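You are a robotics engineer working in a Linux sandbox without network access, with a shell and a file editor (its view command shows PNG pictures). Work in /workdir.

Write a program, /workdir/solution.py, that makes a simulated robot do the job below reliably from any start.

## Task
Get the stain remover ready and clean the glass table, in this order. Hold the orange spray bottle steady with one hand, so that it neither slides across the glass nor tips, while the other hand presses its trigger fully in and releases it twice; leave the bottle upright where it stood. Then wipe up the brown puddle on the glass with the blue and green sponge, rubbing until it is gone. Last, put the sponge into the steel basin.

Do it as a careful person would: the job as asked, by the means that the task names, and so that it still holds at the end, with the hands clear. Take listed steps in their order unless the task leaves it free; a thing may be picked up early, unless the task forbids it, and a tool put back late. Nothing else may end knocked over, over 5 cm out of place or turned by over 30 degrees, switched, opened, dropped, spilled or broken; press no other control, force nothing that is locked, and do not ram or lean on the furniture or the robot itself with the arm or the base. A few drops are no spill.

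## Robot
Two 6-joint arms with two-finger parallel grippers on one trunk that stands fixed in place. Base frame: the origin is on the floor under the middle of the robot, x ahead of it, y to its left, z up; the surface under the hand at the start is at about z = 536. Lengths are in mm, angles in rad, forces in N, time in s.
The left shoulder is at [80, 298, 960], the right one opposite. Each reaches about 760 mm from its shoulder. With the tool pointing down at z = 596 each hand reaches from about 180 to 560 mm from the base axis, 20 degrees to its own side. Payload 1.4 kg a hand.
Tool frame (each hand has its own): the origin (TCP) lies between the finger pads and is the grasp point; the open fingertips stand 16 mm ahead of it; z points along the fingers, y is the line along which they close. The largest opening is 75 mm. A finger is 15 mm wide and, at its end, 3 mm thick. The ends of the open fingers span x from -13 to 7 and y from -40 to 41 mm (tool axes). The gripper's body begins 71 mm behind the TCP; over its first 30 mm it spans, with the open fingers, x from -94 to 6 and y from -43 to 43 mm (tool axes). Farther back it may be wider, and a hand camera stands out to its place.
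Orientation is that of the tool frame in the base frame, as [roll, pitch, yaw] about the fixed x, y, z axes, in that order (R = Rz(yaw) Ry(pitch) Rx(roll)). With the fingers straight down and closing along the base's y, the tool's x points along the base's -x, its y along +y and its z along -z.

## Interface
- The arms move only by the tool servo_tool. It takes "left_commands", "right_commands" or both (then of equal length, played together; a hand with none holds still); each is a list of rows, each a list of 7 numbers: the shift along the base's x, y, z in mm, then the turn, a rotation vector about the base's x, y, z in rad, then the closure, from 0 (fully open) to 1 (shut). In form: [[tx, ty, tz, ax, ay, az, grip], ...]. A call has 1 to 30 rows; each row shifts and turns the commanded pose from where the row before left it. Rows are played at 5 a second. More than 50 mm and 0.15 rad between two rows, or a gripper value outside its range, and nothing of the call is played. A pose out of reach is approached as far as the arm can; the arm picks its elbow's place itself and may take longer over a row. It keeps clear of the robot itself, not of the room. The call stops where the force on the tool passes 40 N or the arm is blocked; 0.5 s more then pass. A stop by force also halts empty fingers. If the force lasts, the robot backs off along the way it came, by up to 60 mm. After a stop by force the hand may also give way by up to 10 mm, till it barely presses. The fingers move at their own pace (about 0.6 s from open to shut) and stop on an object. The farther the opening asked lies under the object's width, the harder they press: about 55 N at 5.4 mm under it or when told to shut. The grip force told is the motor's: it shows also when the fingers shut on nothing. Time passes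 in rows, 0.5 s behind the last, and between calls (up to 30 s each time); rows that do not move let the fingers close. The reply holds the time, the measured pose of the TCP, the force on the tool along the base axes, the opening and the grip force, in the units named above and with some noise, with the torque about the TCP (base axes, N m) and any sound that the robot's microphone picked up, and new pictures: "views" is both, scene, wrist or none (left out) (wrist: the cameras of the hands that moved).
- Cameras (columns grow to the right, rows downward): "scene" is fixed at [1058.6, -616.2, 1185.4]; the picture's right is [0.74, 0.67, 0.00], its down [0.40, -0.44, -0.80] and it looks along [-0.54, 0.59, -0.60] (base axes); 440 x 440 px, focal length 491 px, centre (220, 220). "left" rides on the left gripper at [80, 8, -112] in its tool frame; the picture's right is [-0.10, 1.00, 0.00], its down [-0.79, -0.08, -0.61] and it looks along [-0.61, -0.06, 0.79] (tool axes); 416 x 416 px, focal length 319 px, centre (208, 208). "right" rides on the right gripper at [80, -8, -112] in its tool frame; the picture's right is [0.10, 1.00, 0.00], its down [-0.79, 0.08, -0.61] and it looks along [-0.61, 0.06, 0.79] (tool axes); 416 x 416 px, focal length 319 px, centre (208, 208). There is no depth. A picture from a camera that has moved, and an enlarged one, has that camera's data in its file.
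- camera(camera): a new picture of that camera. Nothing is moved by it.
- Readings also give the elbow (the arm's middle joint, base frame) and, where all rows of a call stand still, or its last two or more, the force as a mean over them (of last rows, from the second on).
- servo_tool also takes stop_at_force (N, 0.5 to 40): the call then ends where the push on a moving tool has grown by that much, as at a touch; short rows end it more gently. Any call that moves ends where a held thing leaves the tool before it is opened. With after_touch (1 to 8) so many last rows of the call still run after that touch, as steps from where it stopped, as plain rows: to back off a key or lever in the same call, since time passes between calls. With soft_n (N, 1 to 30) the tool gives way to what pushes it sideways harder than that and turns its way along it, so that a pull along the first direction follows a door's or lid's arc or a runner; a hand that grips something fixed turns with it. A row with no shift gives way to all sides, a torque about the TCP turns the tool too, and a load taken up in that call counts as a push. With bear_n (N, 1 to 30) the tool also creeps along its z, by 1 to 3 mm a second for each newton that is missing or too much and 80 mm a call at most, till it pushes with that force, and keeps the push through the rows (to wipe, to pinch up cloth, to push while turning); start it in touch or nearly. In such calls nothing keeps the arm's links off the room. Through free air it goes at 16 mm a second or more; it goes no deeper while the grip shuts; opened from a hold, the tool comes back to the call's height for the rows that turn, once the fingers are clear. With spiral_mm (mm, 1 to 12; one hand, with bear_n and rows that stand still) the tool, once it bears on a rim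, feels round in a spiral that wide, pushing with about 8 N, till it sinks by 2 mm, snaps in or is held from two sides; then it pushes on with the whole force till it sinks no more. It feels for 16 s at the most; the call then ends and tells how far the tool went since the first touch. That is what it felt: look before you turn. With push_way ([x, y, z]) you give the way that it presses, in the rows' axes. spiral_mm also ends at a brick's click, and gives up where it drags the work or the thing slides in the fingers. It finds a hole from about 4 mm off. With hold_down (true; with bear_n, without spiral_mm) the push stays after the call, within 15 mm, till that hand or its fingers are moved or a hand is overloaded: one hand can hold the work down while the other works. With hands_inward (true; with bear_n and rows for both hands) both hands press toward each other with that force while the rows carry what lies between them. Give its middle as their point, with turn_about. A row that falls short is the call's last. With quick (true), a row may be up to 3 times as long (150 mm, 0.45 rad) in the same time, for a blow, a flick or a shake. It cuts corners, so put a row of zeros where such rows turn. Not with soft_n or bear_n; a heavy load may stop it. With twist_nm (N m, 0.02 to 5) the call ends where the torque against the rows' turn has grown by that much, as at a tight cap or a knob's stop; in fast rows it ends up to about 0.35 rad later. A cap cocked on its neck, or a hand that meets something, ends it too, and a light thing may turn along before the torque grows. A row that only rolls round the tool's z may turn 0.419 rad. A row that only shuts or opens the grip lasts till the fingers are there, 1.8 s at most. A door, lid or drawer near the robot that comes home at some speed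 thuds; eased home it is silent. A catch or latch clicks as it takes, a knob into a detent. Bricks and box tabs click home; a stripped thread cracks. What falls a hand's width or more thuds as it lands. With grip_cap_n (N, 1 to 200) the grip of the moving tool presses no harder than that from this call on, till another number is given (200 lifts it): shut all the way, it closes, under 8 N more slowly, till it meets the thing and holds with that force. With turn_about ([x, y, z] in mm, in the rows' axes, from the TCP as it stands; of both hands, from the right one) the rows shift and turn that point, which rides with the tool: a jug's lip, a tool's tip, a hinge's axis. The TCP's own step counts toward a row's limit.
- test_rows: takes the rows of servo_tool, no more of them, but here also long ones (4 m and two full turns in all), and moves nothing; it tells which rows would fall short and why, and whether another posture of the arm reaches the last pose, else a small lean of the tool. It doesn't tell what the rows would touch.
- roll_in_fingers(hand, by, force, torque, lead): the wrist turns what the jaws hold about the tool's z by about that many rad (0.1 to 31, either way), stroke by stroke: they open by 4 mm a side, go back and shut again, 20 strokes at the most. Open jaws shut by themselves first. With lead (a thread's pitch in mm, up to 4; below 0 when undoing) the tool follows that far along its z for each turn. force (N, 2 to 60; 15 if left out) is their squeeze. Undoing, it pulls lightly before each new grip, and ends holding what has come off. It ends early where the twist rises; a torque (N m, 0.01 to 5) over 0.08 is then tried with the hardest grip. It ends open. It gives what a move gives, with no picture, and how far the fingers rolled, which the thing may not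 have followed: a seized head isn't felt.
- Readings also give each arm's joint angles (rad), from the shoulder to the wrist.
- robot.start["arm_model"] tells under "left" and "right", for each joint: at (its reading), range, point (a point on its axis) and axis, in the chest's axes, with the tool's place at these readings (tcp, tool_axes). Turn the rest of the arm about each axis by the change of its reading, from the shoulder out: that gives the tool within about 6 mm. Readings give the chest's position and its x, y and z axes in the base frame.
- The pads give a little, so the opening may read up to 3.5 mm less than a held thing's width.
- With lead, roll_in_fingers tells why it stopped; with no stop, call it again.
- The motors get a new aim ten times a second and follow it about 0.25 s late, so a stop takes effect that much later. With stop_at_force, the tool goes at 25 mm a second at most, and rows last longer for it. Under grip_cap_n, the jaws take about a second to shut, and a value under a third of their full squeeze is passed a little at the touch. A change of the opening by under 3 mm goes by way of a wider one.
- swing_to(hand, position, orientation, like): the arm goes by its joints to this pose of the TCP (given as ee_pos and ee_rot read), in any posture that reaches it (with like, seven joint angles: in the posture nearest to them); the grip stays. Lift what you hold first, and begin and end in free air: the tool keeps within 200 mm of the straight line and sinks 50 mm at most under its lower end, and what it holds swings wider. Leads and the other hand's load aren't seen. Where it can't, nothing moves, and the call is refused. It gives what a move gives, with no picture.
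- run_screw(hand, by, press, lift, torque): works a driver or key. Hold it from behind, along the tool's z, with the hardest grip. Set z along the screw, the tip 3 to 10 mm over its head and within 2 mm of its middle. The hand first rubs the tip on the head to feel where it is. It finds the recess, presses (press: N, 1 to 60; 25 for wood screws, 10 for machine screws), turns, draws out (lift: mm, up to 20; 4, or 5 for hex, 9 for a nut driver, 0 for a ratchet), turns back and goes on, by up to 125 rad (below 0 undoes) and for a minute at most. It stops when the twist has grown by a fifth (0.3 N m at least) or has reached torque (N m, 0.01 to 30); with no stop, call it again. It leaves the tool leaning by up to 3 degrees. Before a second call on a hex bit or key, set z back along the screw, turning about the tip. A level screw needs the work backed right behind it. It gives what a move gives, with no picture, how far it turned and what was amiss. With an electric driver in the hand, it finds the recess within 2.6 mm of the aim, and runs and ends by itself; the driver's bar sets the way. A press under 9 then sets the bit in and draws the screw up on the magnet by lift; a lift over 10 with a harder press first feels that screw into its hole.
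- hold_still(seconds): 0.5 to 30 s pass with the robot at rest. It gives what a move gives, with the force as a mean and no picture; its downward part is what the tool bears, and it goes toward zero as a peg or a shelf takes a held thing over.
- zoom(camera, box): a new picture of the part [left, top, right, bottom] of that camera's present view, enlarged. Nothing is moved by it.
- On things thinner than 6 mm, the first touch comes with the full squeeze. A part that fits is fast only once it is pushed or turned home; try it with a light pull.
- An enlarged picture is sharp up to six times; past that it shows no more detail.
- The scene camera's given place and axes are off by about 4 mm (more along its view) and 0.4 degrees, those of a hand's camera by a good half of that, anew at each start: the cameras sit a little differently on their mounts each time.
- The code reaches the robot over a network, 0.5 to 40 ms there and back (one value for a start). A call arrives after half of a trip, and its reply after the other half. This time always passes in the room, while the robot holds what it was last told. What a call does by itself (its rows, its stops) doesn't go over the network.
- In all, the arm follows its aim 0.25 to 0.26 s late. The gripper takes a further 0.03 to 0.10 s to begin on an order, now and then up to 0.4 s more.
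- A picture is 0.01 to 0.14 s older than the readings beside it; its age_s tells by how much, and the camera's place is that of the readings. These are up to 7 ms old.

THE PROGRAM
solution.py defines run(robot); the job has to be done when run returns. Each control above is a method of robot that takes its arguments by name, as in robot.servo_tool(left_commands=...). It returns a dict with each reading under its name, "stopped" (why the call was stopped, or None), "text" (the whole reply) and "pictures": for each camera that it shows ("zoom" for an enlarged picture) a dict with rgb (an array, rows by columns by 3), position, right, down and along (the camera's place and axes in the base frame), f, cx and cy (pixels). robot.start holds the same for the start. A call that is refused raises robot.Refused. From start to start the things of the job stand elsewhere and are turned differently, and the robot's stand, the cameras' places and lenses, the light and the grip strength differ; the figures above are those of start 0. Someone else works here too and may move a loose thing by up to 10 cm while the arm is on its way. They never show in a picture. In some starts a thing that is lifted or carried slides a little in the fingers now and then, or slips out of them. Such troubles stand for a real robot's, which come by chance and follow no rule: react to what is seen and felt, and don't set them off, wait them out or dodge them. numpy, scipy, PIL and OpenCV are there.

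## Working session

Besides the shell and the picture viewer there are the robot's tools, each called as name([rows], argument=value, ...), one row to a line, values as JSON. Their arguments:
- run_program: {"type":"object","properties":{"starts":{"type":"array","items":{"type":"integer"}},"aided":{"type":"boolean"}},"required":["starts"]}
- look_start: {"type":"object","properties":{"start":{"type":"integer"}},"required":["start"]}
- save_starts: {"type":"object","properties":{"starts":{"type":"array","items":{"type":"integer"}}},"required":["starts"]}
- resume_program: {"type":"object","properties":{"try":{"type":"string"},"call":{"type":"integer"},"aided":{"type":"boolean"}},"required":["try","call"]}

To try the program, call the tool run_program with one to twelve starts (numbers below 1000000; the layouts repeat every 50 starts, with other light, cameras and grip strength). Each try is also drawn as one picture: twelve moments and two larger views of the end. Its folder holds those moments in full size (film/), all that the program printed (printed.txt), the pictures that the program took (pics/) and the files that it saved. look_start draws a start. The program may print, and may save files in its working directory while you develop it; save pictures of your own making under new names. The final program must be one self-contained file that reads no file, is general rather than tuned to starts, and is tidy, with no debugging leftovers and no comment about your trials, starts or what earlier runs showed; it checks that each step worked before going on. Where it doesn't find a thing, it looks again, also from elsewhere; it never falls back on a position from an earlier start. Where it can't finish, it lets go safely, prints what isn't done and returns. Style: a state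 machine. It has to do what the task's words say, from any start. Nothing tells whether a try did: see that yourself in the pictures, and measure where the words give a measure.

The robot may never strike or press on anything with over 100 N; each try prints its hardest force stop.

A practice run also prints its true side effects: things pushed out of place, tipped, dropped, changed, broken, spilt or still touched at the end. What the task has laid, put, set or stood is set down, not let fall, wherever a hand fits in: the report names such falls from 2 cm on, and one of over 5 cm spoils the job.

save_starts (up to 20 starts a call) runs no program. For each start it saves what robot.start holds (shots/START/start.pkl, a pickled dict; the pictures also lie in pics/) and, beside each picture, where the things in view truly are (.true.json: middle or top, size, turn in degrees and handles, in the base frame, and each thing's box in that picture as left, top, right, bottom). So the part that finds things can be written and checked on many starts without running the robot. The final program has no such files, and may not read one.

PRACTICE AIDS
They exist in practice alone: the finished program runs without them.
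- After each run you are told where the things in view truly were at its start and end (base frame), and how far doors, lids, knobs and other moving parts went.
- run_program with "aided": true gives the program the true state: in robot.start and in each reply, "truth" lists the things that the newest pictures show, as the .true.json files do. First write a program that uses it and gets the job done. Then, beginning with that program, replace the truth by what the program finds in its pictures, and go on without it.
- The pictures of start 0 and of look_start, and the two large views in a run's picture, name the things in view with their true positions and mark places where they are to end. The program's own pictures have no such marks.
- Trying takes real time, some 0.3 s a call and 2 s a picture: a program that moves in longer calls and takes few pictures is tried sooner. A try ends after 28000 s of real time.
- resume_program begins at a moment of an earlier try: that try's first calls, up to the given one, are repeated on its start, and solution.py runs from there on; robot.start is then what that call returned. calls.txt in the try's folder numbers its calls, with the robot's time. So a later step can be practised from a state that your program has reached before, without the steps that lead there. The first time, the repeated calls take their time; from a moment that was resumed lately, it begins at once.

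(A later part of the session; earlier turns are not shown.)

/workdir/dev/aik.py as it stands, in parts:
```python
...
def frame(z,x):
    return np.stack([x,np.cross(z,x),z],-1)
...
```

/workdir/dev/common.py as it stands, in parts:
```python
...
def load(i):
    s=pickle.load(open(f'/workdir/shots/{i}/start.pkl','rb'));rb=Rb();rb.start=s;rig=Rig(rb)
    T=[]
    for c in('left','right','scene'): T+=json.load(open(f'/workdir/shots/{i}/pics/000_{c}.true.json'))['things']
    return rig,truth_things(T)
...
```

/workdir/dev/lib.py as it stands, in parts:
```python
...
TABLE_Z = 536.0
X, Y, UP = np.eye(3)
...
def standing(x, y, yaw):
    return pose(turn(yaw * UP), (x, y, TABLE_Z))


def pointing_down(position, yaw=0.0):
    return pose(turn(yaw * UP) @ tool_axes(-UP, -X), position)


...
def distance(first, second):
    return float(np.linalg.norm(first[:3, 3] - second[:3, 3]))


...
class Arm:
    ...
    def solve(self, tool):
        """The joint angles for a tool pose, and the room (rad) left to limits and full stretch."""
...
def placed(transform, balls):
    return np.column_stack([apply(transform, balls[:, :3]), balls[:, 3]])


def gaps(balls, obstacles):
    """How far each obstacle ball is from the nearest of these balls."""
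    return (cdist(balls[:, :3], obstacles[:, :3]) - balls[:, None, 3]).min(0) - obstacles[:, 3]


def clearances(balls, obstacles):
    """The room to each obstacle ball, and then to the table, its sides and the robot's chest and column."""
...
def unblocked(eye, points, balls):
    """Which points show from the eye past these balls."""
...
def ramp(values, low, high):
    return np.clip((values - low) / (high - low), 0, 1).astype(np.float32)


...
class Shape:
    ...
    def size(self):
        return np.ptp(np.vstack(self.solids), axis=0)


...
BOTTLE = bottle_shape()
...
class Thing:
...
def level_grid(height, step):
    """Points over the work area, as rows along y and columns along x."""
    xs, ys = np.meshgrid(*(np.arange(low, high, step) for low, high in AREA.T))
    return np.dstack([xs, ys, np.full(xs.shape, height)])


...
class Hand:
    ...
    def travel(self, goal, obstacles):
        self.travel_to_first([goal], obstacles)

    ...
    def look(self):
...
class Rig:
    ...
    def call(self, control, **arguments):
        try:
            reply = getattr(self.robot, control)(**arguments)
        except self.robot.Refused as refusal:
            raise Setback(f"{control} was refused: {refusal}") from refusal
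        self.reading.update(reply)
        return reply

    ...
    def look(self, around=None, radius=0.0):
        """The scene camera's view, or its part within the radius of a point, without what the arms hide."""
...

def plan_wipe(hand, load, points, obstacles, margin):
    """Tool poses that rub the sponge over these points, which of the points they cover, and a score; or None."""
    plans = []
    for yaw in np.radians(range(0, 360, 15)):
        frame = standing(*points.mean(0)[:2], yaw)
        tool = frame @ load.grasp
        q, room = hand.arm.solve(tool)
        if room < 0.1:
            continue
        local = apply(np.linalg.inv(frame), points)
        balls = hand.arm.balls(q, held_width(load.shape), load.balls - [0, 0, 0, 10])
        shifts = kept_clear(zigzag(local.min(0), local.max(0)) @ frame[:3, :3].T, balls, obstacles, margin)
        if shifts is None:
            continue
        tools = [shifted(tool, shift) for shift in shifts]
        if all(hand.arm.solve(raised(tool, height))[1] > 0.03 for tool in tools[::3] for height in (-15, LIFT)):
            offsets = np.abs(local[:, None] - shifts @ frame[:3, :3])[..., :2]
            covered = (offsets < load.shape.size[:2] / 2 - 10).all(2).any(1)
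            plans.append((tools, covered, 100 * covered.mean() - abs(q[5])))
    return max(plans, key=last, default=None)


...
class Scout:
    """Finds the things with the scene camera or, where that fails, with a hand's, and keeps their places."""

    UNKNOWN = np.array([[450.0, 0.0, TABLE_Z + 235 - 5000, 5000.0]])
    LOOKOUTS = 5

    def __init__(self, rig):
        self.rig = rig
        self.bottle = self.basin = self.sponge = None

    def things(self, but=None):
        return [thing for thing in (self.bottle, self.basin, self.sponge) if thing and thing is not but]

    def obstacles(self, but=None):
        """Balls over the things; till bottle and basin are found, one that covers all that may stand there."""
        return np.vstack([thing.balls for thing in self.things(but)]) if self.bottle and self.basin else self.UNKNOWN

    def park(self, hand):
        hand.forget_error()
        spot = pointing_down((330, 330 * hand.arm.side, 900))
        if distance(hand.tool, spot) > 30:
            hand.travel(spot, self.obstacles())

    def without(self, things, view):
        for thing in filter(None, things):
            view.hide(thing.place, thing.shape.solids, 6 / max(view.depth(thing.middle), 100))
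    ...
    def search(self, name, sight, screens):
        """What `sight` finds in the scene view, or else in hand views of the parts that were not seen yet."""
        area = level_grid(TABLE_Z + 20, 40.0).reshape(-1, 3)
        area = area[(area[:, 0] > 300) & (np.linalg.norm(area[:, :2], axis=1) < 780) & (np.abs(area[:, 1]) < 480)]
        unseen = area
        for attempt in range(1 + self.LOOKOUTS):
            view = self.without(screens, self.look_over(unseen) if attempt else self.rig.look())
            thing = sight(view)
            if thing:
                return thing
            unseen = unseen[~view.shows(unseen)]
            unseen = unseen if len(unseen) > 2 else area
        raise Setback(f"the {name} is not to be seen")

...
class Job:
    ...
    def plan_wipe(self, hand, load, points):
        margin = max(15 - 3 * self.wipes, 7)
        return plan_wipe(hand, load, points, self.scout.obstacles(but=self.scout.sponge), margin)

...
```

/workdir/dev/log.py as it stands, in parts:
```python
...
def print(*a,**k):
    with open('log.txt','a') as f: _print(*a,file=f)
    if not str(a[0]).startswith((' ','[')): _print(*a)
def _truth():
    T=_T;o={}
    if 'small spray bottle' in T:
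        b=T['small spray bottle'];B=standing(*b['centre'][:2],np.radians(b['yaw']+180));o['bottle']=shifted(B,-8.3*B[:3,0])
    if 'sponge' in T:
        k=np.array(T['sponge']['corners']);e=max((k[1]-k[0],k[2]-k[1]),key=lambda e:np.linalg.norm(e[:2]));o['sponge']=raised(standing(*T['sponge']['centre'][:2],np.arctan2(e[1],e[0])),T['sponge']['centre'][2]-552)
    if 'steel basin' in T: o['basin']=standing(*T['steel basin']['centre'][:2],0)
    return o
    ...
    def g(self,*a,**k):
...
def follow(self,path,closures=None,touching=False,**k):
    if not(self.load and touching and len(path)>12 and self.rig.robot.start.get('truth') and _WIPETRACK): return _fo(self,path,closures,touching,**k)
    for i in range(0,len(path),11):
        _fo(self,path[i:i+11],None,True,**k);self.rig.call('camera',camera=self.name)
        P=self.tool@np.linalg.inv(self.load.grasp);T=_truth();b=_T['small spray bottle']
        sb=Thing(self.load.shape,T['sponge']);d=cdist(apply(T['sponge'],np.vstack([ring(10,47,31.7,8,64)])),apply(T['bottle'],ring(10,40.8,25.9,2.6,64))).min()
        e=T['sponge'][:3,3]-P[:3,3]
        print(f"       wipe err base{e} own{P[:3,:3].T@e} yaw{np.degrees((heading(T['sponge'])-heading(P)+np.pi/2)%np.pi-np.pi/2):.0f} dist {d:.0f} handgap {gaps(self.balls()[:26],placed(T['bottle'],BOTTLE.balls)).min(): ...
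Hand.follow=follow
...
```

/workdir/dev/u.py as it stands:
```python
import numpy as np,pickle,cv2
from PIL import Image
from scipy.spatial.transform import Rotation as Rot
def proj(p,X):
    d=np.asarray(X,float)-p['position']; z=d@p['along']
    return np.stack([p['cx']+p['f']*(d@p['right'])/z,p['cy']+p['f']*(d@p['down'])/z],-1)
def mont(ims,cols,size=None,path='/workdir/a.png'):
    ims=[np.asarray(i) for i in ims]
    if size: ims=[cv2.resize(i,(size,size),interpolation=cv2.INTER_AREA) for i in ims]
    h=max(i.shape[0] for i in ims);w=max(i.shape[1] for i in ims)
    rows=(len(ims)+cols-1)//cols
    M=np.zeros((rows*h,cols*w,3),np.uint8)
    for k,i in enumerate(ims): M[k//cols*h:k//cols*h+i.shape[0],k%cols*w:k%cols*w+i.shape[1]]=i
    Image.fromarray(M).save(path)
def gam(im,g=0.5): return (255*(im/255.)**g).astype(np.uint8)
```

```bash
cd /workdir; for s in 0 16 7 19 18 20; do echo "=== $s"; grep "wipe err\|held sp\|set down\|survey\|err\[.*sponge.*err\[" runs/039_start$s/log.txt | cut -c1-170 | sed 's/  */ /g' | awk '/wipe err/{n++; if(n%2==0) next} /bottle/{m++; if(m!=1&&m!=4) next} {print}'; done
```

```text
=== 0
[0] t=0 survey
 bottle [571.2 159.4] err[ 4.5 -5.1] -0d basin [ 728. -218.] err[ 5. -3.] 0d sponge [515.5 290.7] err[ 6.5 -7.3] 0d B[575.0, 165.0, 648.0] -177.0 0
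 wipe err base[-5.6 6.2 1.8] own[-7.9 2.3 2.1] yaw-2 dist 68 handgap 29 B[572.0, 170.0, 648.0] -176.0 F[-3.6, -3.0, 7.5]
 wipe err base[-6.2 6.8 0.2] own[-8.8 2.7 0.5] yaw-2 dist 55 handgap 16 B[574.0, 174.0, 649.0] -179.0 F[3.3, -4.1, -1.2]
 wipe err base[-6.8 7.9 0. ] own[-9.9 3.3 0.5] yaw-1 dist 51 handgap 15 B[572.0, 171.0, 648.0] -180.0 F[3.3, -5.1, -1.9]
 wipe err base[-6.7 7.6 -1.2] own[-9.7 3.2 -0.6] yaw-1 dist 43 handgap 13 B[572.0, 171.0, 648.0] -180.0 F[2.6, -3.1, -0.5]
 held sponge: believed [475.3 39.8 596.7] true [470.0, 49.0, 591.0]
 set down at [475. 40. 552.] tip 0 gap 167
 bottle [568.7 164.7] err[ 5. -6.3] 4d basin [ 728. -218.] err[ 5. -3.] 0d sponge [478.5 43.8] err[ 7.5 -5.2] -0d
 held sponge: believed [ 696.1 -223.3 678.7] true [691.0, -212.0, 684.0]
 set down at [ 698.7 -221.6 569.8] tip 20 gap 13
=== 16
[0] t=0 survey
 bottle [578.3 42.7] err[-13.9 6.4] 0d basin [ 614. -244.] err[-14. 1.] 0d sponge [332.1 308.3] err[-15.9 10.3] -1d B[593.0, 28.0, 648.0] 96.0 0
 wipe err base[16.8 2. 4.2] own[13.5 10.1 4.5] yaw-1 dist 182 handgap 150 B[592.0, 28.0, 648.0] 96.0 F[-2.5, -1.6, 5.5]
 wipe err base[16.9 1.7 3.9] own[13.7 9.9 4.2] yaw-1 dist 159 handgap 128 B[592.0, 28.0, 648.0] 96.0 F[-3.5, -0.9, 5.7]
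 wipe err base[16.7 2. 3.7] own[13.4 10.1 4. ] yaw-1 dist 135 handgap 104 B[592.0, 28.0, 648.0] 96.0 F[-2.6, -0.3, 4.8]
 wipe err base[16.2 2.8 3.4] own[12.6 10.5 3.5] yaw-1 dist 111 handgap 80 B[592.0, 28.0, 648.0] 96.0 F[-2.9, -0.7, 5.3]
 held sponge: believed [400.2 -9.1 597.4] true [419.0, 2.0, 592.0]
 set down at [400. -10. 552.] tip 0 gap 124
 bottle [577.6 42.6] err[-13.5 6.4] 0d basin [ 614. -244.] err[-14. 1.] 0d sponge [404.8 8.7] err[-14.2 6.7] -0d
 held sponge: believed [ 597.2 -244.9 676.1] true [606.0, -235.0, 667.0]
 set down at [ 597.9 -245.6 566.4] tip 15 gap 28
=== 7
[0] t=0 survey
 bottle [513.6 -52.9] err[0.4 0.9] 0d basin [ 660. -274.] err[2. 2.] 0d sponge [530.6 226.4] err[-0.4 3.4] 1d B[518.0, -47.0, 648.0] -125.0 0
 wipe err base[-0.2 -6.5 1.4] own[ 3.2 -5.7 1.1] yaw-2 dist 182 handgap 154 B[518.0, -46.0, 648.0] -125.0 F[-1.8, -2.9, 4.9]
 wipe err base[-1.2 -7.2 1.2] own[ 2.7 -6.8 0.9] yaw-2 dist 161 handgap 133 B[518.0, -46.0, 648.0] -125.0 F[-3.8, -2.8, 4.9]
 wipe err base[-1.5 -7.3 0.5] own[ 2.4 -7.1 0.2] yaw-2 dist 138 handgap 111 B[518.0, -46.0, 648.0] -125.0 F[-1.1, -2.1, 2.9]
 wipe err base[-0.6 -7.6 0.7] own[ 3.3 -6.9 0.4] yaw-2 dist 118 handgap 93 B[518.0, -46.0, 648.0] -125.0 F[-2.9, 0.0, 5.7]
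 held sponge: believed [401.7 -10.7 598.2] true [405.0, -16.0, 593.0]
 set down at [400. -10. 552.] tip 0 gap 179
 bottle [513.1 -51.9] err[-0.2 0.9] 0d basin [ 662. -274.] err[4. 2.] 0d sponge [411.8 -21.1] err[ 8.8 -5.1] 0d
 held sponge: believed [ 662.6 -274.5 671.1] true [651.0, -257.0, 668.0]
 set down at [ 664.8 -273.9 562.7] tip 10 gap 26
=== 19
[0] t=0 survey
 bottle [ 473.3 -120.2] err[-5.2 2.7] -0d basin [ 710. -282.] err[-3. 0.] 0d sponge [419.5 325.2] err[-3.5 5.2] -1d B[472.0, -128.0, 648.0] 38.0 0
 wipe err base[ 1.1 -7. -1.2] own[ 4.4 -5.4 -1.6] yaw-3 dist 183 handgap 150 B[470.0, -127.0, 648.0] 37.0 F[-4.8, -1.3, 7.4]
 wipe err base[ 0.8 -6.8 -1.4] own[ 4.2 -5.4 -1.7] yaw-3 dist 170 handgap 137 B[470.0, -127.0, 648.0] 37.0 F[-7.5, -0.4, 8.3]
 wipe err base[ 0.4 -6.7 -1.1] own[ 3.7 -5.5 -1.4] yaw-3 dist 152 handgap 122 B[470.0, -127.0, 648.0] 37.0 F[1.2, -4.8, 3.2]
 wipe err base[-1.2 -5.8 -1.7] own[ 1.9 -5.6 -1.9] yaw-3 dist 142 handgap 115 B[470.0, -127.0, 648.0] 37.0 F[4.8, -4.7, 0.1]
 held sponge: believed [397.8 -9.5 595.4] true [395.0, -15.0, 589.0]
 set down at [400. -10. 552.] tip 0 gap 215
 bottle [ 471.9 -120. ] err[-4.8 2. ] -0d basin [ 710. -282.] err[-3. 0.] 0d sponge [394.1 -15. ] err[-2.9 3. ] -0d
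 held sponge: believed [ 690.2 -283.9 687.9] true [693.0, -288.0, 689.0]
 set down at [ 692.5 -282.5 579.8] tip 20 gap 9
=== 18
[0] t=0 survey
 bottle [439.2 -29.8] err[-6.5 1.1] -0d basin [ 488. -318.] err[-6. 2.] 0d sponge [505.4 146. ] err[-2.6 -0. ] 0d B[444.0, -39.0, 648.0] 78.0 0
 wipe err base[1.8 0.2 0. ] own[-1.7 -0.6 -0.1] yaw2 dist 55 handgap 22 B[441.0, -40.0, 648.0] 77.0 F[4.3, -0.4, -1.5]
 wipe err base[ 1.9 -0.2 -0.2] own[-1.9 -0.2 -0.3] yaw2 dist 59 handgap 21 B[441.0, -40.0, 648.0] 77.0 F[6.3, -1.4, -2.5]
 wipe err base[ 2.6 -0.5 -0.1] own[-2.6 -0.1 -0.1] yaw2 dist 68 handgap 26 B[441.0, -40.0, 648.0] 77.0 F[4.0, -0.1, 0.3]
 wipe err base[ 2.5 -0.5 0.5] own[-2.5 -0.1 0.5] yaw2 dist 79 handgap 32 B[441.0, -40.0, 648.0] 77.0 F[-0.8, 4.9, 7.5]
 held sponge: believed [475.8 116.2 595.9] true [477.0, 113.0, 594.0]
 set down at [475. 115. 552.] tip 0 gap 255
 bottle [435.8 -31. ] err[-7.2 1. ] 1d basin [ 488. -318.] err[-6. 2.] 0d sponge [474. 113.2] err[-3. 0.2] -0d
 held sponge: believed [ 488.3 -318.4 674.7] true [490.0, -310.0, 676.0]
 set down at [ 490.8 -318.1 562.7] tip 10 gap 31
=== 20
[0] t=0 survey
 bottle [593. 181.1] err[0.2 9. ] -0d basin [ 522. -256.] err[4. 9.] 0d sponge [548.5 419.1] err[2.5 9.1] 0d B[591.0, 164.0, 648.0] 77.0 0
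 wipe err base[-0.5 -9.9 2.9] own[ 2.3 -9.7 2.6] yaw-0 dist 123 handgap 110 B[587.0, 165.0, 648.0] 77.0 F[-0.3, -2.0, -0.1]
 wipe err base[ -1.4 -10.4 2.9] own[ 1.5 -10.5 2.6] yaw-0 dist 103 handgap 85 B[587.0, 165.0, 648.0] 77.0 F[1.1, -3.3, -0.6]
 wipe err base[-1.2 -9.8 2.5] own[ 1.5 -9.8 2.2] yaw-1 dist 85 handgap 64 B[587.0, 165.0, 648.0] 77.0 F[-0.1, -1.3, 1.6]
 wipe err base[-2.4 -9.6 2.4] own[ 0.3 -10. 2.1] yaw-1 dist 74 handgap 50 B[587.0, 165.0, 648.0] 77.0 F[2.3, -3.7, -2.5]
 wipe err base[ 0.8 -5. 2.2] own[ 2.1 -4.6 2.2] yaw0 dist 82 handgap 65 B[587.0, 165.0, 648.0] 77.0 F[-0.8, 2.6, 3.1]
 held sponge: believed [425.2 -58.2 596.9] true [422.0, -64.0, 594.0]
 set down at [425. -60. 552.] tip 0 gap 44
 bottle [589.6 181.3] err[0.7 8.2] -0d basin [ 522. -256.] err[4. 9.] 0d sponge [427.5 -59.2] err[4.5 6.8] -0d
 held sponge: believed [ 515.9 -256.3 677.5] true [509.0, -252.0, 674.0]
 set down at [ 517.9 -256.4 566.4] tip 15 gap 34
```

```bash
cd /workdir; python3 - <<'E'
def sub(f,a,b):
    s=open(f).read();assert s.count(a)==1,(f,a,s.count(a));open(f,'w').write(s.replace(a,b))
sub('src/62_sponge.py','''def plan_wipe(hand, load, points, obstacles, margin):
    """Tool poses that rub the sponge over these points, which of the points they cover, and a score; or None."""
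''','''def rubbing(shape, track, points):
    """How well the sponge rubs each point, from 0 to 1, along this track in its own axes; its edge counts for little."""
    inside = (shape.size / 2 - np.abs(points[:, None] - track[1:]))[..., :2].min(2)
    return np.minimum(ramp(inside, 6, 20) @ np.linalg.norm(np.diff(track, axis=0), axis=1) / 50, 1)


def plan_wipe(hand, load, points, obstacles, margin):
    """Tool poses that rub the sponge over these points, which of the points they cover, and a score; or None."""
''')
sub('src/62_sponge.py','''            offsets = np.abs(local[:, None] - shifts @ frame[:3, :3])[..., :2]
            covered = (offsets < load.shape.size[:2] / 2 - 10).all(2).any(1)
            plans.append((tools, covered, 100 * covered.mean() - abs(q[5])))
''','''            rubbed = rubbing(load.shape, shifts @ frame[:3, :3], local)
            plans.append((tools, rubbed > 0.5, 300 * rubbed.mean() - abs(q[5])))
''')
sub('src/62_sponge.py','load.balls - [0, 0, 0, 10])','load.balls - [0, 0, 0, 14])')
sub('src/70_job.py','margin = max(15 - 3 * self.wipes, 7)','margin = max(24 - 4 * self.wipes, 10)')
sub('src/65_scout.py','''    LOOKOUTS = 5
''','''    WORK_AREA = np.array([(x, y, TABLE_Z + 20) for x in range(310, 800, 40) for y in range(-440, 441, 40)
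                          if np.hypot(x, y) < 780])
    LOOKOUTS = 5
''')
sub('src/65_scout.py','''        self.bottle = self.basin = self.sponge = None

''','''        self.bottle = self.basin = self.sponge = None
        self.parking = {hand: self.parking_for(hand.arm) for hand in rig.hands}

    def parking_for(self, arm):
        """The tool pose above the things at which the arm hides the least from the scene camera."""
        points = np.vstack([self.WORK_AREA, self.WORK_AREA[np.abs(self.WORK_AREA[:, 1]) < 220] + 180 * UP])

        def merit(tool):
            q, room = arm.solve(tool)
            balls = arm.balls(q)
            is_free = room > 0.1 and clearances(balls, self.UNKNOWN).min() > 20
            return is_free, round(unblocked(self.rig.camera.origin, points, balls).mean(), 2)

        spots = itertools.product((330, 380), (330, 430, 230), (900, 1000))
        return max((pointing_down((x, y * arm.side, z)) for x, y, z in spots), key=merit)

''')
sub('src/65_scout.py','''        spot = pointing_down((330, 330 * hand.arm.side, 900))
        if distance(hand.tool, spot) > 30:
            hand.travel(spot, self.obstacles())
''','''        if distance(hand.tool, self.parking[hand]) > 30:
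            hand.travel(self.parking[hand], self.obstacles())
''')
sub('src/65_scout.py','''        area = level_grid(TABLE_Z + 20, 40.0).reshape(-1, 3)
        area = area[(area[:, 0] > 300) & (np.linalg.norm(area[:, :2], axis=1) < 780) & (np.abs(area[:, 1]) < 480)]
        unseen = area
''','''        unseen = self.WORK_AREA
''')
sub('src/65_scout.py','len(unseen) > 2 else area','len(unseen) > 2 else self.WORK_AREA')
sub('dev/log.py',"self.rig.call('camera',camera=self.name)\n        P=","self.rig.look(_truth()['bottle'][:3,3]+140*UP,170)\n        P=")
sub('dev/log.py',"handgap {gaps(self.balls()[:26],placed(T['bottle'],BOTTLE.balls)).min():.0f}","[{_N[0]}] handgap {(g:=gaps(placed(T['bottle'],BOTTLE.balls),np.delete(self.balls(),range(26,26+len(self.load.balls)),0)+[*e,0])).min():.0f}#{g.argmin()}")
E
./build.sh src/[0-9]* dev/log.py; cd dev; cat ../src/[0-9]* > lib.py; cat > tpark.py <<'E'
from common import *
for s in (0,11,22,4):
    rig,T=load(s);sc=Scout(rig);print(s,[p[:3,3] for p in sc.parking.values()])
E
python3 tpark.py
```

```text
0 [array([330., 330., 900.]), array([ 330., -330.,  900.])]
11 [array([330., 330., 900.]), array([ 330., -230., 1000.])]
22 [array([330., 330., 900.]), array([ 330., -330.,  900.])]
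4 [array([330., 330., 900.]), array([ 330., -330.,  900.])]
```

run_program(starts=[0,11,26,18,21,22,24,25,27,28,29], aided=true)

```text
start 0: the program ran to its end; ended at 220 s after 176 calls; force stops 0; side effects: none; picture: runs/040_start0/film.png
truly, at the start (base frame, mm): small spray bottle middle [575.0, 165.0, 648.0], turned -177.0 degrees; small spray bottle trigger middle [605.0, 167.0, 716.0], turned to -0.0 degrees (shut 0.0, open 20.0); sponge middle [509.0, 298.0, 552.0]; steel basin middle [723.0, -215.0, 575.0], turned 119.0 degrees
truly, at the end (base frame, mm): small spray bottle middle [572.0, 170.0, 648.0], turned -176.0 degrees; small spray bottle trigger middle [603.0, 172.0, 716.0], turned to -0.0 degrees (shut 0.0, open 20.0); sponge middle [702.0, -211.0, 556.0]; steel basin middle [723.0, -215.0, 575.0], turned 119.0 degrees
truly, parts that move: small spray bottle trigger turns from 0 (shut) to 20 (open) degrees: -0 at the start, -0 to 20 on the way, -0 at the end
The job is done.

start 11: the program ran to its end; ended at 270 s after 170 calls; force stops 0; side effects: none; picture: runs/040_start11/film.png
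truly, at the start (base frame, mm): small spray bottle middle [489.0, 36.0, 648.0], turned -26.0 degrees; small spray bottle trigger middle [462.0, 49.0, 716.0], turned to -0.0 degrees (shut 0.0, open 20.0); sponge middle [404.0, 296.0, 552.0]; steel basin middle [525.0, -327.0, 575.0], turned -136.0 degrees
truly, at the end (base frame, mm): small spray bottle middle [491.0, 31.0, 648.0], turned -26.0 degrees; small spray bottle trigger middle [463.0, 44.0, 716.0], turned to -0.0 degrees (shut 0.0, open 20.0); sponge middle [516.0, -314.0, 556.0]; steel basin middle [525.0, -327.0, 575.0], turned -136.0 degrees
truly, parts that move: small spray bottle trigger turns from 0 (shut) to 20 (open) degrees: -0 at the start, -0 to 20 on the way, -0 at the end
The job is done.

start 26: the program ran to its end; ended at 403 s after 275 calls; force stops 0; side effects: none; picture: runs/040_start26/film.png
truly, at the start (base frame, mm): small spray bottle middle [475.0, 150.0, 648.0], turned 129.0 degrees; small spray bottle trigger middle [494.0, 127.0, 716.0], turned to -0.0 degrees (shut 0.0, open 20.0); sponge middle [443.0, 357.0, 552.0]; steel basin middle [629.0, -226.0, 575.0], turned 16.0 degrees
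truly, at the end (base frame, mm): small spray bottle middle [473.0, 150.0, 648.0], turned 128.0 degrees; small spray bottle trigger middle [492.0, 126.0, 716.0], turned to -0.0 degrees (shut 0.0, open 20.0); sponge middle [611.0, -209.0, 556.0]; steel basin middle [629.0, -226.0, 575.0], turned 16.0 degrees
truly, parts that move: small spray bottle trigger turns from 0 (shut) to 20 (open) degrees: -0 at the start, -0 to 20 on the way, -0 at the end
The job is done.

start 18: the program ran to its end; ended at 263 s after 183 calls; force stops 0; side effects: none; picture: runs/040_start18/film.png
truly, at the start (base frame, mm): small spray bottle middle [444.0, -39.0, 648.0], turned 78.0 degrees; small spray bottle trigger middle [438.0, -69.0, 716.0], turned to -0.0 degrees (shut 0.0, open 20.0); sponge middle [508.0, 146.0, 552.0]; steel basin middle [494.0, -320.0, 575.0], turned 72.0 degrees
truly, at the end (base frame, mm): small spray bottle middle [441.0, -40.0, 648.0], turned 77.0 degrees; small spray bottle trigger middle [434.0, -69.0, 716.0], turned to -0.0 degrees (shut 0.0, open 20.0); sponge middle [494.0, -311.0, 556.0]; steel basin middle [494.0, -320.0, 575.0], turned 72.0 degrees
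truly, parts that move: small spray bottle trigger turns from 0 (shut) to 20 (open) degrees: -0 at the start, -0 to 20 on the way, -0 at the end
The job is done.

start 21: the program ran to its end; ended at 745 s after 480 calls; force stops 0; side effects: spray tipped; spray was pushed out of place; picture: runs/040_start21/film.png
truly, at the start (base frame, mm): small spray bottle middle [410.0, -121.0, 648.0], turned 152.0 degrees; small spray bottle trigger middle [437.0, -135.0, 716.0], turned to -0.0 degrees (shut 0.0, open 20.0); sponge middle [626.0, 228.0, 552.0]; steel basin middle [676.0, -208.0, 575.0], turned 2.0 degrees
truly, at the end (base frame, mm): small spray bottle middle [356.0, -307.0, 559.0], turned 177.0 degrees; small spray bottle trigger middle [384.0, -376.0, 554.0], turned to -0.0 degrees (shut 0.0, open 20.0); sponge middle [520.0, -13.0, 552.0]; steel basin middle [676.0, -208.0, 575.0], turned 2.0 degrees
truly, parts that move: small spray bottle trigger turns from 0 (shut) to 20 (open) degrees: -0 at the start, -0 to 20 on the way, -0 at the end
Setback while picking up the sponge: the right arm stopped in row 1 (right hand): the arm was blocked; the commanded pose is now the measured one
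Setback while finding the things: the bottle is not to be seen
Setback while finding the things: the bottle is not to be seen
Setback while finding the things: the bottle is not to be seen
Setback while finding the things: the bottle is not to be seen
Setback while finding the things: the bottle is not to be seen
Setback while finding the things: the bottle is not to be seen
Setback while finding the things: the bottle is not to be seen
Setback while finding the things: the bottle is not to be seen
Setback while finding the things: the bottle is not to be seen
Setback while finding the things: the bottle is not to be seen
Setback while finding the things: the bottle is not to be seen
Not done: the sponge is not in the basin.

start 22: the program ran to its end; ended at 246 s after 161 calls; force stops 0; side effects: none; picture: runs/040_start22/film.png
truly, at the start (base frame, mm): small spray bottle middle [562.0, 96.0, 648.0], turned 57.0 degrees; small spray bottle trigger middle [545.0, 71.0, 716.0], turned to -0.0 degrees (shut 0.0, open 20.0); sponge middle [455.0, 252.0, 552.0]; steel basin middle [535.0, -279.0, 575.0], turned 144.0 degrees
truly, at the end (base frame, mm): small spray bottle middle [566.0, 99.0, 648.0], turned 64.0 degrees; small spray bottle trigger middle [552.0, 72.0, 716.0], turned to -0.0 degrees (shut 0.0, open 20.0); sponge middle [526.0, -269.0, 556.0]; steel basin middle [535.0, -279.0, 575.0], turned 144.0 degrees
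truly, parts that move: small spray bottle trigger turns from 0 (shut) to 20 (open) degrees: -0 at the start, -0 to 20 on the way, -0 at the end
The job is done.

start 24: the program ran to its end; ended at 248 s after 185 calls; force stops 0; side effects: none; picture: runs/040_start24/film.png
truly, at the start (base frame, mm): small spray bottle middle [449.0, -118.0, 648.0], turned -81.0 degrees; small spray bottle trigger middle [444.0, -88.0, 716.0], turned to -0.0 degrees (shut 0.0, open 20.0); sponge middle [540.0, 151.0, 552.0]; steel basin middle [659.0, -270.0, 575.0], turned -125.0 degrees
truly, at the end (base frame, mm): small spray bottle middle [451.0, -122.0, 648.0], turned -82.0 degrees; small spray bottle trigger middle [447.0, -91.0, 716.0], turned to -0.0 degrees (shut 0.0, open 20.0); sponge middle [647.0, -282.0, 556.0]; steel basin middle [659.0, -270.0, 575.0], turned -125.0 degrees
truly, parts that move: small spray bottle trigger turns from 0 (shut) to 20 (open) degrees: -0 at the start, -0 to 20 on the way, -0 at the end
The job is done.

start 25: the program ran to its end; ended at 282 s after 215 calls; force stops 0; side effects: none; picture: runs/040_start25/film.png
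truly, at the start (base frame, mm): small spray bottle middle [641.0, 29.0, 648.0], turned 131.0 degrees; small spray bottle trigger middle [660.0, 6.0, 716.0], turned to -0.0 degrees (shut 0.0, open 20.0); sponge middle [572.0, 240.0, 552.0]; steel basin middle [526.0, -212.0, 575.0], turned 99.0 degrees
truly, at the end (base frame, mm): small spray bottle middle [647.0, 34.0, 648.0], turned 132.0 degrees; small spray bottle trigger middle [668.0, 11.0, 716.0], turned to -0.0 degrees (shut 0.0, open 20.0); sponge middle [526.0, -214.0, 556.0]; steel basin middle [526.0, -212.0, 575.0], turned 99.0 degrees
truly, parts that move: small spray bottle trigger turns from 0 (shut) to 20 (open) degrees: -0 at the start, -0 to 20 on the way, -0 at the end
The job is done.

start 27: the program ran to its end; ended at 255 s after 170 calls; force stops 0; side effects: none; picture: runs/040_start27/film.png
truly, at the start (base frame, mm): small spray bottle middle [403.0, -105.0, 648.0], turned 112.0 degrees; small spray bottle trigger middle [414.0, -133.0, 716.0], turned to -0.0 degrees (shut 0.0, open 20.0); sponge middle [481.0, 198.0, 552.0]; steel basin middle [587.0, -387.0, 575.0], turned -136.0 degrees
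truly, at the end (base frame, mm): small spray bottle middle [401.0, -103.0, 648.0], turned 112.0 degrees; small spray bottle trigger middle [412.0, -131.0, 716.0], turned to -0.0 degrees (shut 0.0, open 20.0); sponge middle [580.0, -376.0, 556.0]; steel basin middle [587.0, -387.0, 575.0], turned -136.0 degrees
truly, parts that move: small spray bottle trigger turns from 0 (shut) to 20 (open) degrees: -0 at the start, -0 to 20 on the way, -0 at the end
The job is done.

start 28: the program ran to its end; ended at 241 s after 171 calls; force stops 0; side effects: none; picture: runs/040_start28/film.png
truly, at the start (base frame, mm): small spray bottle middle [554.0, 195.0, 648.0], turned -54.0 degrees; small spray bottle trigger middle [536.0, 219.0, 716.0], turned to -0.0 degrees (shut 0.0, open 20.0); sponge middle [573.0, 323.0, 552.0]; steel basin middle [551.0, -225.0, 575.0], turned 146.0 degrees
truly, at the end (base frame, mm): small spray bottle middle [554.0, 193.0, 648.0], turned -55.0 degrees; small spray bottle trigger middle [537.0, 218.0, 716.0], turned to -0.0 degrees (shut 0.0, open 20.0); sponge middle [548.0, -226.0, 556.0]; steel basin middle [551.0, -225.0, 575.0], turned 146.0 degrees
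truly, parts that move: small spray bottle trigger turns from 0 (shut) to 20 (open) degrees: -0 at the start, -0 to 20 on the way, -0 at the end
The job is done.

start 29: the program ran to its end; ended at 316 s after 236 calls; force stops 0; side effects: none; picture: runs/040_start29/film.png
truly, at the start (base frame, mm): small spray bottle middle [580.0, -32.0, 648.0], turned -27.0 degrees; small spray bottle trigger middle [553.0, -19.0, 716.0], turned to -0.0 degrees (shut 0.0, open 20.0); sponge middle [506.0, 186.0, 552.0]; steel basin middle [465.0, -240.0, 575.0], turned 178.0 degrees
truly, at the end (base frame, mm): small spray bottle middle [581.0, -33.0, 648.0], turned -26.0 degrees; small spray bottle trigger middle [553.0, -20.0, 716.0], turned to -0.0 degrees (shut 0.0, open 20.0); sponge middle [460.0, -236.0, 556.0]; steel basin middle [465.0, -240.0, 575.0], turned 178.0 degrees
truly, parts that move: small spray bottle trigger turns from 0 (shut) to 20 (open) degrees: -0 at the start, -0 to 20 on the way, -0 at the end
Setback while reaching for the trigger: the left hand does not see the orange thing where it was
The job is done.
```

```bash
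cd /workdir; grep -v "fit \|rim \|left the tool\|wipe err" runs/040_start21/log.txt | cut -c1-220 | sed 's/  */ /g' | sed -n '/find_puddle/,/not to be seen/p'
```

```text
[67] t=80 find_puddle
 stains 7024 [403.1 87.6 536. ]
[69] t=80 pick
 [72] see left blue-green [0.9, 0.91] c0.86 d[ 0.5 -6. -2.2] r[-0.9 1.7 0.7] rel[-97.9 21.2 101.6] sh[0. 0. 0.] tw[0. 0. 0.]
 home left [-6.3 0.2 27.2] z [0.64, -0.11, -0.76] room0.08 gap436
 [75] see left blue-green [0.85, 0.85] c0.85 d[ 0.2 -0.1 -0.8] r[-0.2 0.1 0.1] rel[-41.4 5.3 66.2] sh[-4. 5.6 -1. ] tw[ 0.9 -1.7 -0.7]
 [77] see left blue-green [0.86] c0.85 d[ 0.2 1.4 -0.8] r[-0.2 0.1 0.1] rel[-31.3 3.9 53.9] sh[-4. 5.6 -1. ] tw[ 0.9 -1.7 -0.7]
 [82] see left blue-green [0.86] c0.84 d[ 0.7 -1.1 -0.2] r[-0.1 0.2 0.2] rel[-5.1 2.6 26.5] sh[-4. 5.6 -1. ] tw[ 0.9 -1.7 -0.7]
 [89] see left blue-green [0.86] c0.84 d[-0.6 -2.4 -0.6] r[-0.1 0.1 -0.3] rel[-4.7 0.4 27.8] sh[-4. 5.6 -1. ] tw[ 0.9 -1.7 -0.7]
 miss [-1.6 0.2 0.5] [ 0.1 -0.1 0.1]
 left 35.1 6.5 shift[-4. 5.6 1.2] twist[ 1.5 -2.1 -0.7]
[99] t=112 wipe
 wipe plan 1756 covered 1.0 rows 88
 B[407.0, -118.0, 648.0] 153.0 0 left 40.9 4.1 shift[-4. 5.6 1.2] twist[ 1.5 -2.1 -0.7]
[131] t=160 hand_over
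 held sponge: believed [498.7 -9.8 597.3] true [501.0, -14.0, 590.0]
 set down at [500. -10. 552.] tip 0 gap 100
 bottle [ 393.7 -114. ] err[-5.9 0.2] -1d basin [ 672. -210.] err[-4. -2.] 0d sponge [503.3 -12.2] err[-3.7 2.8] -0d
[143] t=193 inspect
 stains 0 
[144] t=193 pick
 [147] see right blue-green [0.26, 0.93] c0.85 d[ -5.6 -25. -13.7] r[-2.4 7.9 0. ] rel[ 96.1 -12.6 119.3] sh[0. 0. 0.] tw[0. 0. 0.]
 home right [ 6. 0. 22.4] z [-0.5, 0.0, -0.87] room0.02 gap270
 [150] see right blue-green [0.95, 0.95] c0.89 d[ 0.2 3.2 -2.5] r[0.6 0.5 0.2] rel[30.9 3.4 67.9] sh[-9.2 20.5 5.3] tw[ 2.4 -7.9 -0. ]
 [153] see right blue-green [0.95] c0.90 d[ 1.6 2.2 -1.1] r[ 0.1 0.1 -0. ] rel[24.2 3.4 52.6] sh[-9.2 20.5 5.3] tw[ 2.4 -7.9 -0. ]
 ! call 156 stopped in row 1 (right hand): the arm was blocked; the commanded pose is now the measured one
 left 75.0 0.0 shift[0. 0. 0.] twist[0. 0. 0.]
Setback while picking up the sponge: the right arm stopped in row 1 (right hand): the arm was blocked; the commanded pose is now the measured one
 ! call 159 stopped in row 6 (right hand): the arm was blocked (hand on something outside); the commanded pose is now the measured one
[161] t=224 survey
 lookout for 10 points
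 [168] see right orange [0.01, 0.0] c0.00 d[0.4 1.1 1.3] r[-0.1 0. -0. ] rel[-45.3 -83.8 291. ] sh[0. 0. 0.] tw[0. 0. 0.]
 lookout for 254 points
 [173] see right orange [0.0, 0.23] c0.32 d[-40. -27.1 -67.4] r[-7.9 7.3 1.4] rel[ -31.8 -248.9 319.8] sh[0. 0. 0.] tw[0. 0. 0.]
 lookout for 85 points
 [178] see right orange [0.0, 0.0] c0.00 d[1.4 1. 0.4] r[-0.1 0.1 0.1] rel[-12.7 28.9 297.4] sh[0. 0. 0.] tw[0. 0. 0.]
 lookout for 38 points
 [183] see right orange [0.0, 0.07] c0.12 d[-40. -33.7 -46.5] r[-9.3 7. 0.9] rel[ 5.3 -135.3 322.3] sh[0. 0. 0.] tw[0. 0. 0.]
 lookout for 16 points
 [188] see left orange [0.0, 0.29] c0.43 d[-42. -58.1 37.2] r[-11. 3.1 -8.6] rel[-119.8 95.5 289.5] sh[0. 0. 0.] tw[0. 0. 0.]
 bottle [ 393.7 -114. ] err[ 46. 192.5] -25d basin [ 672. -210.] err[-4. -2.] 0d sponge [503.3 -12.2] err[-16.7 0.8] -28d B[356.0, -307.0, 559.0] 177.0 95
Setback while finding the things: the bottle is not to be seen
```

View /workdir/runs/040_start21/film.png

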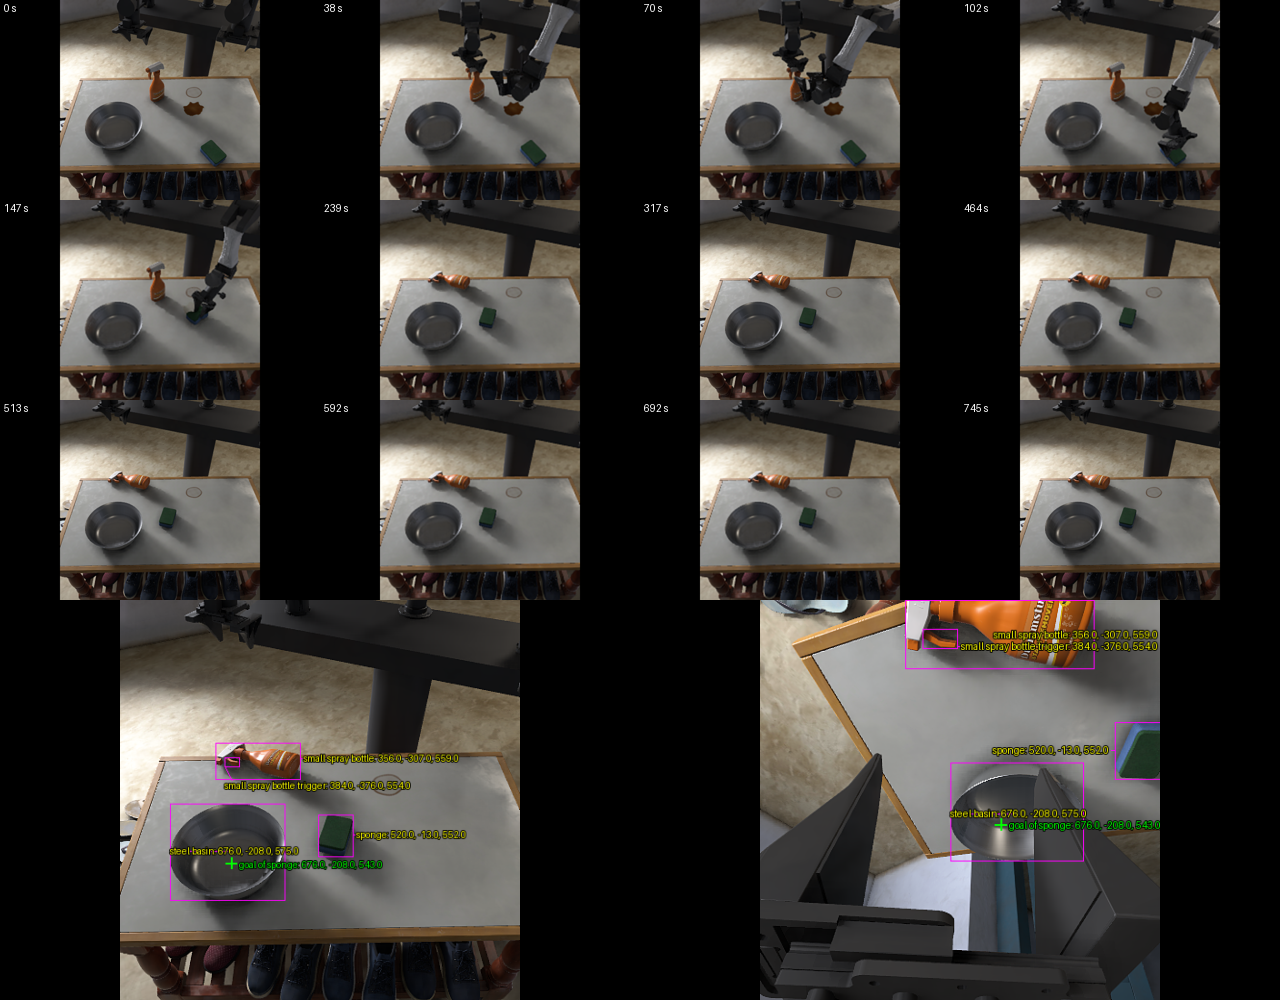

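```bash
cd /workdir; sed -n '144,162p' runs/040_start21/calls.txt | tr '\n' ';'; ls runs/040_start21/film; cd dev; cat > t21.py <<'E'
from common import *
np.set_printoptions(precision=2)
rig,T=load(21);h=rig.right;print(h.arm.low,h.arm.high,h.arm.root)
B=Thing(BOTTLE,standing(393.7,-114,np.radians(152+180)))
for n in(147,150,153):
    d=pickle.load(open(f'../runs/040_start21/see_{n}.pkl','rb'))
    q=d['q'];print(n,d['reported'][:3,3],d['tool'][:3,3],d['tool'][:3,2],d['tool'][:3,0],q,h.arm.solve(d['reported'])[1])
    for nm,qq in(('read',q),('true',h.arm.solve(d['tool'])[0])):
        g=gaps(B.balls,h.arm.balls(qq));print('   ',nm,g.min().round(),g.argmin(),qq)
E
python3 t21.py
```

```text
144 194.3 s zoom;145 202.9 s test_rows;146 207.6 s servo_tool;147 207.6 s camera;148 208.0 s test_rows;149 209.7 s servo_tool;150 209.7 s camera;151 211.1 s servo_tool;152 211.8 s servo_tool;153 211.9 s camera;154 213.6 s servo_tool;155 214.3 s servo_tool;156 215.6 s servo_tool;157 216.3 s servo_tool;158 217.4 s servo_tool;159 219.7 s servo_tool;160 219.7 s test_rows;161 223.6 s servo_tool;162 223.6 s camera;00_0s.png
01_38s.png
02_70s.png
03_102s.png
04_147s.png
05_239s.png
06_317s.png
07_464s.png
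08_513s.png
09_592s.png
10_692s.png
11_745s.png
[-2.58 -1.54  0.03 -1.54  0.03 -2.06] [3.02 2.06 3.05 1.54 3.11 2.06] [  59.9 -299.9  960.1]
147 [428.6  15.8 650. ] [428.6  15.8 650. ] [ 0.31 -0.16 -0.94] [-0.86  0.36 -0.35] [0.74 1.24 1.21 0.56 1.9  1.12] 0.5942936403200986
    read 49.0 10 [0.74 1.24 1.21 0.56 1.9  1.12]
    true 49.0 10 [0.74 1.24 1.21 0.56 1.9  1.12]
150 [483.2 -21.5 596.4] [474.05  -0.98 601.74] [ 0.45 -0.19 -0.87] [-0.8   0.34 -0.49] [0.64 1.52 0.85 0.63 1.96 0.99] 0.241433739589736
    read 36.0 8 [0.64 1.52 0.85 0.63 1.96 0.99]
    true 40.0 8 [0.7  1.4  1.11 0.38 2.03 1.04]
153 [491.  -21.7 580. ] [481.85  -1.18 585.34] [ 0.45 -0.19 -0.87] [-0.8   0.34 -0.49] [0.63 1.6  0.74 0.65 1.96 0.97] 0.16018700719666243
    read 40.0 8 [0.63 1.6  0.74 0.65 1.96 0.97]
    true 42.0 8 [0.69 1.47 1.04 0.37 2.02 1.03]
```

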